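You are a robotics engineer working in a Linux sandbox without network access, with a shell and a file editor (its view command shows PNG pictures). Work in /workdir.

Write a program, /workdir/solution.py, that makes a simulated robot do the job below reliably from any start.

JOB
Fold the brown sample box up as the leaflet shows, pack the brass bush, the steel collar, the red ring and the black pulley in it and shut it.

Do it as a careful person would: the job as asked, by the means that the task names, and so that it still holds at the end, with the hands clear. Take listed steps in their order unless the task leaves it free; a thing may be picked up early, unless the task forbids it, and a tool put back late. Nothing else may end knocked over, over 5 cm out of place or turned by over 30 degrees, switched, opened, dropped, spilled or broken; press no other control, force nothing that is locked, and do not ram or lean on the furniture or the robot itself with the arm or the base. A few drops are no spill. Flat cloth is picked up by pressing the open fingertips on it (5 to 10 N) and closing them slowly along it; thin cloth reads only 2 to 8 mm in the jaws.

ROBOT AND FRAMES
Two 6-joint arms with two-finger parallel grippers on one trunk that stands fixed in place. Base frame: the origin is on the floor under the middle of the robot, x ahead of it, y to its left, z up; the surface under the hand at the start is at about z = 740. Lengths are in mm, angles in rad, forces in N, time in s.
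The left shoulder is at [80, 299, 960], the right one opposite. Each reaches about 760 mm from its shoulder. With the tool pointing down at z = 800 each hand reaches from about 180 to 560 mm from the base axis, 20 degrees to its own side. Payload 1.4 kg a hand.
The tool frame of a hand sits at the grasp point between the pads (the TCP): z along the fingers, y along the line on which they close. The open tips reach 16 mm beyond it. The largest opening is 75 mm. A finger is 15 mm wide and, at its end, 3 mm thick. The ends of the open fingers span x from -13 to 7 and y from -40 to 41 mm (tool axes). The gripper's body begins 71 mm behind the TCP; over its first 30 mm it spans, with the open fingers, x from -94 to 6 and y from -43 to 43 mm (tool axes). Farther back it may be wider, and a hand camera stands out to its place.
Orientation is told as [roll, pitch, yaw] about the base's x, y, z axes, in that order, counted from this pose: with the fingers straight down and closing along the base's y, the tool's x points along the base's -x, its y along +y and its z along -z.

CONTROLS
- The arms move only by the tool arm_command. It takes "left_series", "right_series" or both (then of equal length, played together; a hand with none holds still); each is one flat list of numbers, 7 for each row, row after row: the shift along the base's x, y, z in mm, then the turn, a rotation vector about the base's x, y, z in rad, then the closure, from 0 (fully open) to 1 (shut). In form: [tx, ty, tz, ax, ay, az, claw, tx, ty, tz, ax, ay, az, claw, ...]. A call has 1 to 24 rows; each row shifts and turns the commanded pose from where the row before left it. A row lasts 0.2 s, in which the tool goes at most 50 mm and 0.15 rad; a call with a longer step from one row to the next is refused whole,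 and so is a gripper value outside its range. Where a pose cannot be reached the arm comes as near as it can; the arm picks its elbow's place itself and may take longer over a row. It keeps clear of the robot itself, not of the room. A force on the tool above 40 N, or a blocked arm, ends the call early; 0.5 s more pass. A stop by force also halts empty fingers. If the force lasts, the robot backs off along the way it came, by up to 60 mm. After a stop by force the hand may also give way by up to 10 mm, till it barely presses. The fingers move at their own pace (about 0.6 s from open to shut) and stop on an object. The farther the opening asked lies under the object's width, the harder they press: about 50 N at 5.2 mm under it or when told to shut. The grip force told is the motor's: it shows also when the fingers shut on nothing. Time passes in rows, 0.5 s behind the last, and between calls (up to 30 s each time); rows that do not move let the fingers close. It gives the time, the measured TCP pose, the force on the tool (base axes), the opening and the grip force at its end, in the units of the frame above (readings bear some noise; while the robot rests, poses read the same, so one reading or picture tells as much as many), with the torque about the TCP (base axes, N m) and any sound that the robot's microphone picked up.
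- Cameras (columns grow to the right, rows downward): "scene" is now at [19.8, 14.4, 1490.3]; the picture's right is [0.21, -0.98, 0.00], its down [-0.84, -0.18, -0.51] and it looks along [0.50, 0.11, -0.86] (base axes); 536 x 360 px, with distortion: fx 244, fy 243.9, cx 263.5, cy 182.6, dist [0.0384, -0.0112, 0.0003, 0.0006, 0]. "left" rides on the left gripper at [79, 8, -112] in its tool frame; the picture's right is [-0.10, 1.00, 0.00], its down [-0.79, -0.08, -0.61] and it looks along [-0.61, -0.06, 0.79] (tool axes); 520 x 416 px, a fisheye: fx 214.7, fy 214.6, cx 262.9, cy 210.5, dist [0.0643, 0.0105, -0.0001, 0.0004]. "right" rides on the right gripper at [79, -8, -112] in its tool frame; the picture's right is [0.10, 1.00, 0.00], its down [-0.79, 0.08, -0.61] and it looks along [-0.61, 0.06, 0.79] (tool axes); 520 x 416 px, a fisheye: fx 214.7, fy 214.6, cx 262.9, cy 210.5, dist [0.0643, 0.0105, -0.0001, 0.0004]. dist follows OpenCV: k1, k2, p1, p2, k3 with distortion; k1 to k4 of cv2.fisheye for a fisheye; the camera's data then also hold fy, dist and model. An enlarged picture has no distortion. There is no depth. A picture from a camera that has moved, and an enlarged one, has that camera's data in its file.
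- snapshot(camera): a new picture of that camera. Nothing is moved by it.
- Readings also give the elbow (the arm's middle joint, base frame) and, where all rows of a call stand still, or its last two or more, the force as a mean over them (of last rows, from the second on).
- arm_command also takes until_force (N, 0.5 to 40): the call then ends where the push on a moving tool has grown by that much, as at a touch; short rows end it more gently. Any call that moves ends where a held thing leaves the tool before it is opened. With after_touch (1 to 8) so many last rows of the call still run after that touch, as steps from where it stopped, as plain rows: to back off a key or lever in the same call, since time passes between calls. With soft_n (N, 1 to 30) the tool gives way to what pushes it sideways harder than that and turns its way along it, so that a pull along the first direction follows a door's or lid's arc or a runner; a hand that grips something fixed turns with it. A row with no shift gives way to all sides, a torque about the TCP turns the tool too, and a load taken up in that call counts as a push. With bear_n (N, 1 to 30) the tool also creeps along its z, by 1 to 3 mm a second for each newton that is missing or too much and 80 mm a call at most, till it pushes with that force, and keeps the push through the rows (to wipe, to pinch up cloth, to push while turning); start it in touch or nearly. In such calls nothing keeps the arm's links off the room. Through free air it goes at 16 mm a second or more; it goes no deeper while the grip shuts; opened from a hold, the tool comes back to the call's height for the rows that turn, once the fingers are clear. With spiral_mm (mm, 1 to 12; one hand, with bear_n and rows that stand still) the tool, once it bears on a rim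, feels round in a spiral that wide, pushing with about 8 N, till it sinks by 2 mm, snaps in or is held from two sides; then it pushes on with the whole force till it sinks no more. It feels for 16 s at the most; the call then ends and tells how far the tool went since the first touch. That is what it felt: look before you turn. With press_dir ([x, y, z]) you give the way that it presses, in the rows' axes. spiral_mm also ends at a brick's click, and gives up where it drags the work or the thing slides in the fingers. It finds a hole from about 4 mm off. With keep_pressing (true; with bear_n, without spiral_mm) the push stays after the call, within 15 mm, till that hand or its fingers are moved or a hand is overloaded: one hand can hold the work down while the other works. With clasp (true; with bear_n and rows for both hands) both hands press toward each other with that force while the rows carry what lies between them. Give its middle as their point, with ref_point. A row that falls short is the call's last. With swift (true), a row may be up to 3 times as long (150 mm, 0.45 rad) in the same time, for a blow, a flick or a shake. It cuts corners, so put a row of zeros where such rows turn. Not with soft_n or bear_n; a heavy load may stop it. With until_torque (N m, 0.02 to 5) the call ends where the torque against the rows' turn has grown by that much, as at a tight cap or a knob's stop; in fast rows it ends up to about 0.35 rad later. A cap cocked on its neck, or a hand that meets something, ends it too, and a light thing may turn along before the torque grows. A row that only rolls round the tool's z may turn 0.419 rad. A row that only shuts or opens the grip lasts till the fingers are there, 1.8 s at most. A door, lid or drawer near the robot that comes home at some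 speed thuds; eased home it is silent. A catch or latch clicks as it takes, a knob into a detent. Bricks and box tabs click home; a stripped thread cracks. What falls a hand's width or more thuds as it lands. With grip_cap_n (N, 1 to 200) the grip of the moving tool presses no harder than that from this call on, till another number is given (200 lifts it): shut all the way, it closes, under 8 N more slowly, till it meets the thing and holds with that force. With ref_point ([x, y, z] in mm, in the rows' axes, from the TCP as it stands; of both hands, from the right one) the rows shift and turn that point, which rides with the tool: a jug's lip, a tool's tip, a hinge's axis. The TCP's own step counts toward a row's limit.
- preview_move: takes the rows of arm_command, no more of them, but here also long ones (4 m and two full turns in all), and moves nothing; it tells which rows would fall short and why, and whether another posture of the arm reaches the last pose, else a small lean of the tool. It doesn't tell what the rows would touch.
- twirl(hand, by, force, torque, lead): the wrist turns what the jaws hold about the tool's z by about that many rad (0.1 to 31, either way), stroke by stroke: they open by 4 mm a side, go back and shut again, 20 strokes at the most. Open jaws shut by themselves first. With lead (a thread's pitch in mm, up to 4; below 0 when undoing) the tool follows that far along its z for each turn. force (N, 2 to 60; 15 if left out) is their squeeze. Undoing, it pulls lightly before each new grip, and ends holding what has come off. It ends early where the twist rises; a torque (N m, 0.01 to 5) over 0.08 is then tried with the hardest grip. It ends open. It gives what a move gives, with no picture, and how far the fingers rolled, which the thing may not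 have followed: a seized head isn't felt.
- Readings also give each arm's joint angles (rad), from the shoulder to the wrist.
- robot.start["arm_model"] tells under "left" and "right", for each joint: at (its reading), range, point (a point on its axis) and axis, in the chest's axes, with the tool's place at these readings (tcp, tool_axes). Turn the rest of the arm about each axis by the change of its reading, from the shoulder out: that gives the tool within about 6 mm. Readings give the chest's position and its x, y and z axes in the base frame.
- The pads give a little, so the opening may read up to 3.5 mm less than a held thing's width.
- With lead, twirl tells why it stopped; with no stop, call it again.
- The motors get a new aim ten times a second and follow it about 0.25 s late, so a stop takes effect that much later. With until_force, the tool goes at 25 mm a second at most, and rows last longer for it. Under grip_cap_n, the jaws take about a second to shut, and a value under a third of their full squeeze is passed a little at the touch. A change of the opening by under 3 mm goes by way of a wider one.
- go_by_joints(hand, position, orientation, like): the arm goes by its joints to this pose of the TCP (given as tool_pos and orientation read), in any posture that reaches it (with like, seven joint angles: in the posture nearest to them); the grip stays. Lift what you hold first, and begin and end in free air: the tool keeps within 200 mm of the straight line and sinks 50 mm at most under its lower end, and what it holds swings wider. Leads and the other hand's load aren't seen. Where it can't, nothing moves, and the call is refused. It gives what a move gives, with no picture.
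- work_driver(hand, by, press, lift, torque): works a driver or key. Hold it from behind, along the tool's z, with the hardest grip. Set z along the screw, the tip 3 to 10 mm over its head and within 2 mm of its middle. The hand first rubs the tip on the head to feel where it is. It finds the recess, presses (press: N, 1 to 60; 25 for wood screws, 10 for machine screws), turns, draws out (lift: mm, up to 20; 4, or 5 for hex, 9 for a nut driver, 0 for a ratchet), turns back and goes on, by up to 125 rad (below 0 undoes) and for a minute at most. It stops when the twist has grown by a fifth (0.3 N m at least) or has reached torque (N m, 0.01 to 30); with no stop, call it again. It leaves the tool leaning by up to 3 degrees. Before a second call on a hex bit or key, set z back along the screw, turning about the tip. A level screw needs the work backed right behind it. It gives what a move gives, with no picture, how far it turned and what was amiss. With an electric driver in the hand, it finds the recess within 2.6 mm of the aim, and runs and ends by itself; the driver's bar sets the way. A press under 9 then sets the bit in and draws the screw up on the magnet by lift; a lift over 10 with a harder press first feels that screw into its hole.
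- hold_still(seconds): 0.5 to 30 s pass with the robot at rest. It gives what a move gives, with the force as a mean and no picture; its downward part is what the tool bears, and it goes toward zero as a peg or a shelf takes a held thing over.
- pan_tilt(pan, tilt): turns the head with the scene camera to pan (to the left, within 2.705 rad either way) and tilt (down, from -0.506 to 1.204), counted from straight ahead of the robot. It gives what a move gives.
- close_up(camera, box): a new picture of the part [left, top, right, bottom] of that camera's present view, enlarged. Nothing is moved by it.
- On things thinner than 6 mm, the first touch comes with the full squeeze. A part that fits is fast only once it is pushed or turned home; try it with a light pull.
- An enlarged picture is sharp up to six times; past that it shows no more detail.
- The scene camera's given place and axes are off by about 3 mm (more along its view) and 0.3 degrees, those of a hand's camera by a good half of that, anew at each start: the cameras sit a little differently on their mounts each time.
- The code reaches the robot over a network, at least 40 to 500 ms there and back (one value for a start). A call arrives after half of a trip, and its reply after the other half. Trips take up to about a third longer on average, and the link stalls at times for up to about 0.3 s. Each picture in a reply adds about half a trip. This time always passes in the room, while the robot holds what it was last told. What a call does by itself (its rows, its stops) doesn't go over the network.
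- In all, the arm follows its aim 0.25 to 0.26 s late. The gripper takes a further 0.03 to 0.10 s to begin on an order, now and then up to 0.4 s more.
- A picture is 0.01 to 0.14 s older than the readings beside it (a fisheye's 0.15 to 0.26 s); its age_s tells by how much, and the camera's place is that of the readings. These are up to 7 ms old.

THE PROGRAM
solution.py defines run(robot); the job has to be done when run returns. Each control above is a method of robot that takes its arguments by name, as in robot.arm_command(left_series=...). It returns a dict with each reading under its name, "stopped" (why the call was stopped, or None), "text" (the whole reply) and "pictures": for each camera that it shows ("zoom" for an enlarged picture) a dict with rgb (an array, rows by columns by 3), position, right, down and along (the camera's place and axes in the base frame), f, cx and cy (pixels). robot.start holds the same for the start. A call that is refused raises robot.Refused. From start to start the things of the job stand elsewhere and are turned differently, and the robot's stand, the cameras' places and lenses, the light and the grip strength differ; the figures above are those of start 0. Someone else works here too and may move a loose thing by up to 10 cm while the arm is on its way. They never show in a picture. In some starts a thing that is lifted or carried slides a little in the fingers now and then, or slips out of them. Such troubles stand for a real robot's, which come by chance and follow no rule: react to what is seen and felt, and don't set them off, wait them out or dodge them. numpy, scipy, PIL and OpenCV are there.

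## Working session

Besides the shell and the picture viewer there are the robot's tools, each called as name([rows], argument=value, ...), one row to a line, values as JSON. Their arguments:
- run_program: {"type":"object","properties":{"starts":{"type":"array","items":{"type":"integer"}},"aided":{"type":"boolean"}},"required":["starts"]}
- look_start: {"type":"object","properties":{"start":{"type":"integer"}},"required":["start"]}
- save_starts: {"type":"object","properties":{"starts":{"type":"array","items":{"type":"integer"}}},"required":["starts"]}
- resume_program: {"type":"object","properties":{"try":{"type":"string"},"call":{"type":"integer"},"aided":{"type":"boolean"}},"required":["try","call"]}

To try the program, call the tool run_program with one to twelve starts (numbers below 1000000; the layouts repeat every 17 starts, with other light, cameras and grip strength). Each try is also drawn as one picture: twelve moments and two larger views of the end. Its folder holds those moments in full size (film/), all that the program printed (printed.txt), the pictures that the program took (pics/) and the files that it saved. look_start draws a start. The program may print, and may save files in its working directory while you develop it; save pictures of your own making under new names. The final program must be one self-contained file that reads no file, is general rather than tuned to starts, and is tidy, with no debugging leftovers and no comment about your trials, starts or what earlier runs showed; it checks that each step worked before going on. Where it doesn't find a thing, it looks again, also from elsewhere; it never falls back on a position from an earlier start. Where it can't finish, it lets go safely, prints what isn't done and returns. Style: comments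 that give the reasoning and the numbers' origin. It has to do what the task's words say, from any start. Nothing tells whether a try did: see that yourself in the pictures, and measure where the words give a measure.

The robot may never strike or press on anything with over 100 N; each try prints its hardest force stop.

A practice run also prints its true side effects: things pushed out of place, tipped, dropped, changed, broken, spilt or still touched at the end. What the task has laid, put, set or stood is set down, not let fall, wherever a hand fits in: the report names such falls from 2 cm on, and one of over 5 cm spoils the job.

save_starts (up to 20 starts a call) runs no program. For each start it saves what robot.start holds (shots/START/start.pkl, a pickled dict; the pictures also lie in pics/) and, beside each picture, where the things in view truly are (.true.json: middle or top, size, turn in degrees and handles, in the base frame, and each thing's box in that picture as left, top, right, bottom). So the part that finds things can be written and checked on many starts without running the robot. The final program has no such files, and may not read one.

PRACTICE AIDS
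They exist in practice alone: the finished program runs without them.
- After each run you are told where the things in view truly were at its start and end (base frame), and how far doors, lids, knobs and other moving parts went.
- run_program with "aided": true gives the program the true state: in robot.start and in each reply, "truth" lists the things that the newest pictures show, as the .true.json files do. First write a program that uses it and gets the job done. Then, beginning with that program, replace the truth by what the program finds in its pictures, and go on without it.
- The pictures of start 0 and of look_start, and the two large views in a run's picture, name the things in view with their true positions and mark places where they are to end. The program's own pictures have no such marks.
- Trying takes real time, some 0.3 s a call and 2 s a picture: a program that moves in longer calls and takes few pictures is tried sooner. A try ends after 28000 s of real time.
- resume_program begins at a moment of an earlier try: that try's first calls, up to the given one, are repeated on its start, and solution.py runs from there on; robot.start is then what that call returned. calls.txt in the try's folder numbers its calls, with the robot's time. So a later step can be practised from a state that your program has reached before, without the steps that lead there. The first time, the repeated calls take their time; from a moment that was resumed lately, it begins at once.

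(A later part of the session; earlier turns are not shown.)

```bash
cd /workdir; ls; ls dev; wc -l dev/core.py dev/rig.py dev/steps.py dev/parts.py dev/shut.py dev/lab.py; cat solution.py
```

```text
dev
pics
runs
shots
solution.py
start0
v
__pycache__
boxm.py
cal.pkl
cal1.py
cal2.py
cam.py
core.py
dbg.py
dry.py
exp018.py
exp021.py
exp023.py
geo.py
kin.py
lab.py
last.sh
lg.sh
lid.sh
m.py
mot.py
old_front.py
old_lid.py
old_shut.py
parts.py
pv.py
rig.py
shut.py
st.py
steps.py
t1.py
t10.py
t11.py
t12.py
t13.py
t14.py
t15.py
t16.py
t17.py
t18.py
t19.py
t2.py
t20.py
t21.py
t22.py
t23.py
t24.py
t25.py
t26.py
t27.py
t28.py
t29.py
t3.py
t30.py
t4.py
t5.py
t6.py
t7.py
t8.py
t9.py
  478 dev/core.py
  177 dev/rig.py
  523 dev/steps.py
  269 dev/parts.py
  215 dev/shut.py
   80 dev/lab.py
 1742 total
import sys
sys.path.insert(0,'/workdir/dev')
from lab import *
from shut import *
@guarded
def run(g,j):
    j.do()
```

```bash
cd /workdir; cat dev/core.py
```

```text
import cv2
import numpy as np
from scipy.spatial import cKDTree
from scipy.spatial.transform import Rotation

rad, deg = np.radians, np.degrees
X, Y, Z = np.eye(3)
HANDS = ('left', 'right')
TABLE = 740.0   # height of the bench top, from the job sheet
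CARD = 3.0      # thickness of the board


# ---------------------------------------------------------------- small geometry

def unit(v):
    return v / (np.linalg.norm(v, axis=-1, keepdims=True) + 1e-12)


def turn(axis, angle):
    """Rotation matrix about a unit axis."""
    c, s = np.cos(angle), np.sin(angle)
    x, y, z = axis
    k = 1 - c
    return np.array([[c + x * x * k, x * y * k - z * s, x * z * k + y * s],
                     [y * x * k + z * s, c + y * y * k, y * z * k - x * s],
                     [z * x * k - y * s, z * y * k + x * s, c + z * z * k]])


def from_vector(v):
    angle = np.linalg.norm(v)
    return turn(np.asarray(v) / angle, angle) if angle > 1e-12 else np.eye(3)


def to_vector(R):
    return Rotation.from_matrix(R).as_rotvec()


def in_polygon(poly, pts):
    a, b, y = poly, np.roll(poly, -1, 0), pts[:, 1:2]
    rise = np.where(b[:, 1] == a[:, 1], 1e-9, b[:, 1] - a[:, 1])
    cross = ((a[:, 1] > y) != (b[:, 1] > y)) & (pts[:, :1] < a[:, 0] + (b[:, 0] - a[:, 0]) * (y - a[:, 1]) / rise)
    return cross.sum(1) % 2 == 1


# ---------------------------------------------------------------- the box

class Panel:
    """One flat piece of the blank. Its hinge runs through `at`; `out` points from there into the piece."""

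    def __init__(self, parent, at, out, outline, slots=()):
        self.parent = parent
        self.at, self.out = np.array([*at, 0.]), np.array([*out, 0.])
        self.axis = np.cross(self.out, Z)
        self.poly = np.array(outline, float)
        self.width = ((self.poly - self.at[:2]) @ self.out[:2]).max()
        pts, normals, in_slot = [], [], []
        for k, ring in enumerate([self.poly, *map(np.array, slots)]):
            for a, b in zip(ring, np.roll(ring, -1, 0)):
                length = np.linalg.norm(b - a)
                n = max(1, round(length / 6)) if length > 8 or k else 0
                pts += [[*(a + (b - a) * (i + .5) / n), 0] for i in range(n)]
                normals += [[(b - a)[1] / length, (a - b)[0] / length, 0]] * n
                in_slot += [k > 0] * n
        self.rim, self.rim_normal, self.in_slot = np.array(pts), np.array(normals), np.array(in_slot)
        low, high = self.poly.min(0) + 2, self.poly.max(0)
        grid = np.mgrid[low[0]:high[0]:9, low[1]:high[1]:9].reshape(2, -1).T
        grid = grid[in_polygon(self.poly, grid)]
        self.face = np.c_[grid, np.zeros(len(grid))]


def cut_pattern():
    """The blank as measured on enlarged pictures (mm). Origin: middle of the floor; v runs toward the lid."""
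    def both(half):
        return half + [(-u, v) for u, v in half[::-1]]

    slots = [[(u, -72.7), (u, -68.3), (u + 37, -68.3), (u + 37, -72.7)] for u in (-69, 32)]
    p = {'floor': Panel(None, (0, 0), (0, 1), both([(91.5, -76.5), (91.5, 76.5)]), slots),
         'front': Panel('floor', (0, -76.5), (0, -1), both([(91.5, -125), (91.5, -76.5)])),
         'top': Panel('front', (0, -125), (0, -1), both([(89, -131), (89, -125)])),
         'inner': Panel('top', (0, -131), (0, -1), both(
             [(33.5, -178), (35.5, -181), (65.5, -181), (67.5, -178), (86.3, -178), (88.7, -131)])),
         'back': Panel('floor', (0, 76.5), (0, 1), both([(91.5, 76.5), (91.5, 125)])),
         'lid': Panel('back', (0, 125), (0, 1), both([(87.5, 125), (87.5, 268)])),
         'flap': Panel('lid', (0, 268), (0, 1), both([(82, 268), (71, 307)]))}
    for s, k in ((1, '+'), (-1, '-')):
        def side(outline):
            return [(s * u, v) for u, v in outline][::s]

        p['side' + k] = Panel('floor', (s * 91.5, 0), (s, 0), side(
            [(91.5, -73.5), (139.5, -73.5), (139.5, 73.5), (91.5, 73.5)]))
        p['front ear' + k] = Panel('side' + k, (s * 116, -73.5), (0, -1), side(
            [(94.5, -133.5), (128, -133.5), (137.5, -113.5), (137.5, -73.5), (94.5, -73.5)]))
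        p['back ear' + k] = Panel('side' + k, (s * 116, 73.5), (0, 1), side(
            [(94.5, 73.5), (137.5, 73.5), (137.5, 108.3), (128, 128.3), (94.5, 128.3)]))
        p['wing' + k] = Panel('lid', (s * 87.5, 210), (s, 0), side(
            [(87.5, 130.5), (95, 132), (103, 138), (116, 153), (127, 175), (127, 245), (87.5, 260)]))
    return p


PANELS = cut_pattern()
HINGES = list(PANELS)[1:]


def ancestry(name):
    return [] if name == 'floor' else [name] + ancestry(PANELS[name].parent)


def place_panels(pose, angles):
    """For each panel (R, t) that takes points of the flat pattern (z = 0 mid-card) to the base frame."""
    frames = {'floor': (turn(Z, pose[2]), np.array([pose[0], pose[1], TABLE + CARD / 2]))}
    for name in HINGES:
        p = PANELS[name]
        R, t = frames[p.parent]
        fold = turn(p.axis, rad(angles[name]))
        frames[name] = R @ fold, t + R @ (p.at - fold @ p.at)
    return frames


def card_depth(frames, eye, pts):
    """How far along the ray from the eye through each point card is first met, in mm past that point."""
    rays = pts - eye
    far = np.linalg.norm(rays, axis=1)
    depth = np.full(len(pts), np.inf)
    for name, (R, t) in frames.items():
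        o, d = (eye - t) @ R, rays @ R
        k = (np.sign(o[2]) * CARD / 2 - o[2]) / np.where(abs(d[:, 2]) < 1e-9, 1e-9, d[:, 2])
        hit = (k > 0) & in_polygon(PANELS[name].poly, o[:2] + d[:, :2] * k[:, None])
        depth[hit] = np.minimum(depth[hit], ((k - 1) * far)[hit])
    return depth


# ---------------------------------------------------------------- the arms

class Chain:
    """Kinematics of one arm from robot.start['arm_model']; its third entry is a joint this arm lacks."""
    USED = [0, 1, 3, 4, 5, 6]

    def __init__(self, model, chest):
        self.at, self.range = np.array(model['at'])[self.USED], np.array(model['range'])[self.USED]
        self.point = np.array(model['point'])[self.USED] + chest
        self.axis = unit(np.array(model['axis'])[self.USED])
        self.tcp = np.array(model['tcp']) + chest
        self.R = Rotation.from_matrix(np.array(model['tool_axes']).T).as_matrix()

    def forward(self, q):
        """TCP, tool axes, and a point on and the direction of every joint's axis."""
        R, t, points, axes = np.eye(3), np.zeros(3), np.empty((6, 3)), np.empty((6, 3))
        for i in range(6):
            points[i], axes[i] = R @ self.point[i] + t, R @ self.axis[i]
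            R = R @ turn(self.axis[i], q[i] - self.at[i])
            t = points[i] - R @ self.point[i]
        return R @ self.tcp + t, R @ self.R, points, axes

    def inverse(self, p, R, q, offsets=0):
        """Joint angles nearest to q for a tool pose, and the miss in mm (200 mm stand for 1 rad).
        Where the true angles are off their readings, the joints' ends are off by as much."""
        for _ in range(40):
            p1, R1, points, axes = self.forward(q)
            miss = np.r_[p - p1, 200 * to_vector(R @ R1.T)]
            if np.linalg.norm(miss) < 0.05:
                break
            J = np.c_[np.cross(axes, p1 - points), 200 * axes].T
            step = np.linalg.solve(J.T @ J + 25 * np.eye(6), J.T @ miss)
            q, before = np.clip(q + step * min(1, 0.5 / abs(step).max()), *self.range.T + offsets), q
            if abs(q - before).max() < 1e-4:
                break
        return q, np.linalg.norm(miss)


def read_pose(reply, hand):
    R = Rotation.from_euler('xyz', reply[hand + '_orientation']).as_matrix() @ np.diag([-1., 1, -1])
    return np.array(reply[hand + '_tool_pos']), R


# ---------------------------------------------------------------- pictures

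class View:
    """A picture with its camera. `tint` is about +0.3 on brown card, 0 on grey and -0.3 on the green bench."""

    def __init__(self, picture, cast=None):
        self.data = picture
        self.eye = np.array(picture['position'], float)
        self.R = Rotation.from_matrix(np.array([picture[k] for k in ('right', 'down', 'along')]).T).as_matrix()
        self.rgb = cv2.GaussianBlur(picture['rgb'].astype(np.float32), (0, 0), 0.7)
        r, g, b = np.moveaxis(self.rgb + 8, 2, 0)
        tint, yellow = np.log(r / np.sqrt(g * b)), np.log(g / b)
        if cast is None:
            # Each camera has its own colour cast, but card always lies 0.57 in tint and 0.25 in yellow above
            # the bench: the commonest such pair of colours is those two.
            count = np.histogram2d(tint[g > 40], yellow[g > 40], (120, 80), [(-0.5, 0.7), (-0.25, 0.55)])[0]
            count = cv2.GaussianBlur(count, (0, 0), 1.5)
            pairs = count[:-57, :-25] * np.sqrt(count[57:, 25:])
            cast = np.array(np.unravel_index(pairs.argmax(), pairs.shape)) / 100 - [0.22, 0.255]
        self.cast = cast
        self.tint, self.yellow = (tint - cast[0]).astype(np.float32), (yellow - cast[1]).astype(np.float32)
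        self.warmth = (r * np.exp(-cast[0]) - (g + b) / 2).astype(np.float32)
        self.shade = np.log(r + g + b).astype(np.float32)

    def project(self, pts):
        d = self.data
        x, y, z = np.moveaxis((pts - self.eye) @ self.R, -1, 0)
        k = d.get('dist')
        if d.get('model') == 'fisheye':
            r = np.hypot(x, y) + 1e-9
            t = np.arctan2(r, z)
            scale = t * (1 + k[0] * t ** 2 + k[1] * t ** 4 + k[2] * t ** 6 + k[3] * t ** 8) / r
            a, b = x * scale, y * scale
        else:
            a, b = x / np.maximum(z, 1), y / np.maximum(z, 1)
            if d.get('model') == 'radial':
                r2 = np.minimum(a * a + b * b, 3)
                scale = 1 + k[0] * r2 + k[1] * r2 ** 2 + k[4] * r2 ** 3
                a, b = (a * scale + 2 * k[2] * a * b + k[3] * (r2 + 2 * a * a),
                        b * scale + k[2] * (r2 + 2 * b * b) + 2 * k[3] * a * b)
        return np.stack([d['f'] * a + d['cx'], d.get('fy', d['f']) * b + d['cy']], -1)

    @staticmethod
    def sample(plane, px):
        """Values of an image plane at pixel positions of shape (n, m, 2); NaN outside the picture."""
        px = px.astype(np.float32)
        return cv2.remap(plane, px[..., 0], px[..., 1], cv2.INTER_LINEAR, borderValue=np.nan)


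FREE, ON_CARD, SLOT = range(3)   # what lies behind an edge: the room, more card, the inside of a slot


def outline(view, frames):
    """Visible points on the card's edges: owner panel, place, pixel, outward image normal, kind of edge."""
    owner = np.concatenate([[i] * len(p.rim) for i, p in enumerate(PANELS.values())])
    slot = np.concatenate([p.in_slot for p in PANELS.values()])
    pts = np.concatenate([PANELS[n].rim @ R.T + t for n, (R, t) in frames.items()])
    out = np.concatenate([PANELS[n].rim_normal @ R.T for n, (R, t) in frames.items()])
    face = np.array([R[:, 2] for R, t in frames.values()])[owner]
    ray, along = unit(pts - view.eye), np.cross(face, out)
    across = unit(np.cross(along, ray))
    across *= np.sign((across * out).sum(1))[:, None]
    # Of the two corners of the cut edge, the one that sticks out farther makes the outline.
    pts = pts + face * np.where(slot, 1, np.sign((face * across).sum(1)))[:, None] * CARD / 2
    behind = np.minimum(card_depth(frames, view.eye, pts + across), card_depth(frames, view.eye, pts + 5 * across))
    keep = ((behind > np.where(slot, -8, 12)) & (card_depth(frames, view.eye, pts - across) > -8)
            & (abs((along * ray).sum(1)) < 0.95) & (~slot | (np.linalg.norm(pts - view.eye, axis=1) < 1.3 * view.data['f'])))
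    kind = np.where(slot, SLOT, np.where(np.isinf(behind), FREE, ON_CARD))
    owner, pts, across, along, kind = (a[keep] for a in (owner, pts, across, along, kind))
    px = view.project(pts)
    tangent = unit(view.project(pts + along) - px)
    normal = np.c_[tangent[:, 1], -tangent[:, 0]]
    normal *= np.sign((normal * (view.project(pts + across) - px)).sum(1))[:, None]
    return owner, pts, px, normal, kind


def edge_strength(view, px, normal, kind, reach):
    """Evidence (0..1) for a card edge at each half pixel within `reach` along the normals."""
    offsets = np.arange(-reach - 3, reach + 3.01, 0.5)
    line = px[:, None] + offsets[None, :, None] * normal[:, None]
    tint, warmth, shade = (view.sample(plane, line) for plane in (view.tint, view.warmth, view.shade))
    with np.errstate(invalid='ignore'):
        inside, beyond, darker = tint[:, :-12] > 0.15, tint[:, 12:], shade[:, 4:-8] - shade[:, 8:-4]
        # The robot is dark grey: an edge against it is its own outline, not the card's.
        room = (beyond < -0.1) | ((beyond < 0.12) & (shade[:, :-12] - shade[:, 12:] < 0.8))
        step = (warmth[:, 4:-8] - warmth[:, 8:-4]) / (abs(warmth[:, :-12]) + abs(warmth[:, 12:]) + 15)
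        evidence = np.choose(kind[:, None], [step * room, abs(darker) * 3 * (beyond > 0.15), darker.clip(0, 0.7)])
    return offsets[6:-6], np.nan_to_num(evidence * inside)


class Tracker:
    """Kalman filter over the box (place, turn, 14 creases) and the errors of both arms and the head camera.

    An arm's error is a set of joint offsets: a lasting part, and a part that holds near the last look only
    (play and sag change with the posture). So a look from a hand gives that hand's place relative to the box.
    """
    POSE, ANGLES, HEAD = slice(0, 3), slice(3, 17), slice(17, 23)
    LASTING = {'left': slice(23, 29), 'right': slice(29, 35)}
    LOCAL = {'left': slice(35, 41), 'right': slice(41, 47)}
    LOCAL_SPREAD = np.array([.005, .005, .008, .015, .015, .015])

    def __init__(self, chains):
        self.chains = chains
        self.x = np.zeros(47)
        # The job sheet's figures: head camera 3 mm and 0.3 degrees, hands 2 to 6 degrees in all.
        self.P = np.diag(np.r_[20, 20, .1, [.3] * 14, [3] * 3, [.005] * 3, [.02, .03, .03, .05, .03, .03] * 2,
                               self.LOCAL_SPREAD, self.LOCAL_SPREAD] ** 2)
        self.casts = {}

    @property
    def pose(self):
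        return self.x[self.POSE]

    @property
    def angles(self):
        return dict(zip(HINGES, self.x[self.ANGLES]))

    def frames(self, **changed):
        return place_panels(self.pose, {**self.angles, **changed})

    def offsets(self, hand):
        return self.x[self.LASTING[hand]] + self.x[self.LOCAL[hand]]

    def forget(self, index, value, spread):
        self.x[index] = value
        self.P[index, :] = self.P[:, index] = 0
        self.P[index, index] = np.square(spread)

    def set_angle(self, name, value, spread):
        self.forget(3 + HINGES.index(name), value, spread)

    def spread(self, name):
        i = 3 + HINGES.index(name)
        return np.sqrt(self.P[i, i])

    def loosen(self, mm, turned):
        self.P[[0, 1, 2], [0, 1, 2]] += np.square([mm, mm, turned])

    def view(self, picture, camera, q=None):
        """Wrap a new picture; q: the joint readings of the hand that carries the camera."""
        view = View(picture, self.casts.get(camera))
        self.casts[camera] = view.cast
        view.camera, view.q, view.given = camera, q, (view.eye, view.R)
        if camera in HANDS:
            self.forget(np.r_[self.LOCAL[camera]], 0, self.LOCAL_SPREAD)
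        self.correct(view)
        return view

    def correct(self, view):
        eye, R = view.given
        if view.camera in HANDS:
            chain = self.chains[view.camera]
            p0, R0 = chain.forward(view.q)[:2]
            p1, R1, view.points, view.axes = chain.forward(view.q + self.offsets(view.camera))
            view.eye, view.R = p1 + R1 @ R0.T @ (eye - p0), R1 @ R0.T @ R
        else:
            view.eye, view.R = eye + self.x[self.HEAD][:3], from_vector(self.x[self.HEAD][3:]) @ R

    def jacobian(self, view, frames, owner, pts, px, normal):
        """How far each outline point moves along its image normal for a unit change of each state."""
        g = np.stack([((view.project(pts + 0.1 * e) - px) * normal).sum(1) / 0.1 for e in np.eye(3)], 1)

        def swing(point, axis):
            return (np.cross(axis, pts - point) * g).sum(1)

        J = np.zeros((len(pts), len(self.x)))
        J[:, :2], J[:, 2] = g[:, :2], swing(frames['floor'][1], Z)
        for i, name in enumerate(HINGES):
            R, t = frames[name]
            carried = np.array([name in ancestry(other) for other in PANELS])[owner]
            J[:, 3 + i] = carried * rad(swing(R @ PANELS[name].at + t, R @ PANELS[name].axis))
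        if view.camera in HANDS:
            J[:, self.LASTING[view.camera]] = J[:, self.LOCAL[view.camera]] = np.stack(
                [-swing(p, a) for p, a in zip(view.points, view.axes)], 1)
        else:
            J[:, self.HEAD] = -np.c_[g, np.stack([swing(view.eye, e) for e in np.eye(3)], 1)]
        return J

    def fit(self, view, reaches=(24, 16, 10, 6, 4, 3, 2)):
        """Pull the model onto the edges in the picture; returns the share and number of edge points met."""
        x0, weight0 = self.x.copy(), np.linalg.inv(self.P)
        for reach in reaches:
            self.correct(view)
            frames = self.frames()
            owner, pts, px, normal, kind = outline(view, frames)
            if len(pts) < 10:
                self.x = x0
                return 0, 0
            offsets, strength = edge_strength(view, px, normal, kind, reach)
            best = (strength * np.exp(-(offsets / (1.5 * reach)) ** 2)).argmax(1).clip(2, len(offsets) - 3)
            near = np.take_along_axis(strength, best[:, None] + np.arange(-2, 3), 1)
            peak = (near - near[:, 2:3] / 2).clip(0)
            error = offsets[best] + 0.5 * (peak @ np.arange(-2, 3)) / (peak.sum(1) + 1e-9)
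            # Card on card is a faint cue that creases and shadows mimic: trust it only close up, and less.
            trust = (near[:, 2] > 0.15) * np.choose(kind, [1, 0.3 * (reach <= 6), 0.6 * (reach <= 10)])
            J = self.jacobian(view, frames, owner, pts, px, normal)
            sigma, step = max(reach / 3, 0.8), np.zeros(len(x0))
            for _ in range(6):
                # Neighbouring points share their errors, so four of them count as one.
                w = trust / (1 + ((error - J @ step) / (1.5 * sigma)) ** 2) ** 2 / sigma ** 2 / 4
                information = J.T @ (J * w[:, None]) + weight0
                step = np.linalg.solve(information, J.T @ (w * error) - weight0 @ (self.x - x0))
            self.x = self.x + step
        self.P = np.linalg.inv(information)
        self.correct(view)
        met = (trust > 0) & (abs(error - J @ step) < 1.5)
        # A point that should be card but shows bench, or the other way round, speaks against the fit.
        with np.errstate(invalid='ignore'):
            tint = view.sample(view.tint, px[:, None] + np.array([-4, 4])[None, :, None] * normal[:, None])
            wrong = (kind != SLOT) & (tint[:, 0] < -0.15) | (kind == FREE) & (tint[:, 1] > 0.2)
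        return met.sum() / max(1, met.sum() + (wrong & ~met).sum()), int((met & (kind != ON_CARD)).sum())

    def follow(self, view):
        """Fit a picture; where that goes badly, try again with more doubt about the creases and the place.
        A fit that stays bad is not believed. Returns whether the box was recognised."""
        x0, P0, best = self.x, self.P, (0, self.x, self.P)
        for doubt, radius in ((0, 0), (1, 0), (1, 48), (1, 132)):
            self.x, self.P = x0.copy(), P0.copy()
            self.loosen(12 * doubt, 0.06 * doubt)
            for i, (name, angle) in enumerate(self.angles.items(), 3):
                if doubt and self.spread(name) > 3:
                    self.set_angle(name, angle, 25)
                elif angle > 5:
                    # A folded crease creeps, and a neighbour's fold may have pushed it.
                    self.P[i, i] += (6 if doubt else 1) ** 2
            if radius:
                self.correct(view)
                self.search(view, self.pose[:2], radius, self.pose[2] + rad(np.arange(-4, 5) * radius / 22))
            share, count = self.fit(view)
            if count > 30 and share > best[0] + 0.02:
                best = share, self.x, self.P
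            if best[0] > 0.93:
                break
        self.x, self.P = best[1:] if best[0] > 0.8 else (x0, P0)
        self.correct(view)
        self.share = best[0], count, doubt + radius
        return best[0] > 0.8

    def search(self, view, centre, radius, turns):
        """Coarse place and turn of the box from its colour: card inside the outline, none just outside."""
        frames = place_panels((0, 0, 0), self.angles)
        inner = np.concatenate([PANELS[n].face @ R.T + t for n, (R, t) in frames.items()])[::4]
        outer = np.concatenate([(PANELS[n].rim + 12 * PANELS[n].rim_normal) @ R.T + t
                                for n, (R, t) in frames.items()])
        evidence = np.clip(view.tint / 0.2, -1, 1)
        best = (-np.inf, None)
        for pitch, spin in ((12, turns), (4, rad([-4, -2, 0, 2, 4]))):
            shifts = np.mgrid[-radius:radius + 1:pitch, -radius:radius + 1:pitch, :1].reshape(3, -1).T + [*centre, 0]
            for yaw in spin + (0 if best[1] is None else best[1][2]):
                R = turn(Z, yaw)
                rim = outer[np.isinf(card_depth(frames, (view.eye - [*centre, 0]) @ R, outer))][::2]
                seen = [np.nan_to_num(view.sample(evidence, view.project(p @ R.T + shifts[:, None])))
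                        for p in (inner, rim)]
                score = seen[0].mean(1) - seen[1].mean(1)
                if score.max() > best[0]:
                    best = score.max(), np.r_[shifts[score.argmax(), :2], yaw]
            centre, radius = best[1][:2], 12
        self.forget(np.arange(3), best[1], [8, 8, 0.04])
        return best[0]


# ---------------------------------------------------------------- the parts

# Radius and height of the widest face that shows from above (the bush's is its foot flange), height of the
# fingertips that hold it (over that flange), and the width that they then read. Measured on enlarged pictures.
PARTS = {'brass bush': (21, 3, 8, 28), 'steel collar': (20, 17, 2, 40),
         'red ring': (23, 18, 2, 46), 'black pulley': (24, 18, 2, 48)}
ROUND = np.array([turn(Z, a) @ X for a in np.arange(20) * np.pi / 10])


def likeness(view, name, places, within, without):
    """How well the picture shows a part standing at each place: its colour so many mm within its rim and the
    ground's so many without. Gives the share of the rim where both hold, and the mean step in colour there.
    Places above the bench's top are on card."""
    radius, height = PARTS[name][:2]
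    far = ((places - view.eye) @ ROUND.T > 0)[..., None]
    inside = view.project(places[:, None] + (radius - within) * ROUND + height * Z)
    outside = view.project(places[:, None] + (radius + without) * ROUND + far * 19 * Z)
    planes = view.tint, view.yellow, view.shade
    (tint, yellow, shade), beyond = (np.nan_to_num([view.sample(p, px) for p in planes]) for px in (inside, outside))
    brighter = shade - beyond[2]
    ground = np.where(places[:, 2:] > TABLE + 1, (beyond[0] > 0.17) & (beyond[0] < 0.5), beyond[0] < -0.16)
    colour = {'brass bush': (yellow > 0.36) & (tint > 0.3),
              'red ring': (tint > 0.5) & (yellow < 0.3),
              'steel collar': (abs(tint) < 0.17) & (brighter > -0.3),
              'black pulley': (tint < 0.12) & (brighter < -0.25)}[name]
    step = np.linalg.norm([tint - beyond[0], yellow - beyond[1], 0.4 * brighter], axis=0)
    return (colour * ground * np.tanh(step / 0.12)).mean(1), (colour * ground * step).mean(1)


def find_part(view, name, centre, reach, taken=()):
    """Where the part stands, within `reach` (x, y) of `centre` and not on a place that another one has taken,
    and how sure that is (0..1)."""
    places = np.mgrid[-reach[0]:reach[0] + 1:5, -reach[1]:reach[1] + 1:5, :1].reshape(3, -1).T + centre
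    for other in taken:
        places = places[np.linalg.norm(places - other, axis=1) > 28]
    # Colours bleed over some three pixels, which from afar is a centimetre.
    pixel = np.linalg.norm(centre - view.eye) / view.data['f']
    score = np.concatenate([likeness(view, name, some, 6, 4 + 2.5 * pixel)[0] for some in np.array_split(places, 4)])
    places = places[score.argmax()] + np.mgrid[-10:11, -10:11, :1].reshape(3, -1).T
    pixel = np.linalg.norm(places[0] - view.eye) / view.data['f']
    sharp = likeness(view, name, places, 1.5 + pixel, 1.5 + pixel)[1]
    weight = (sharp - 0.85 * sharp.max()).clip(1e-9)
    return weight @ places / weight.sum(), score.max()
```

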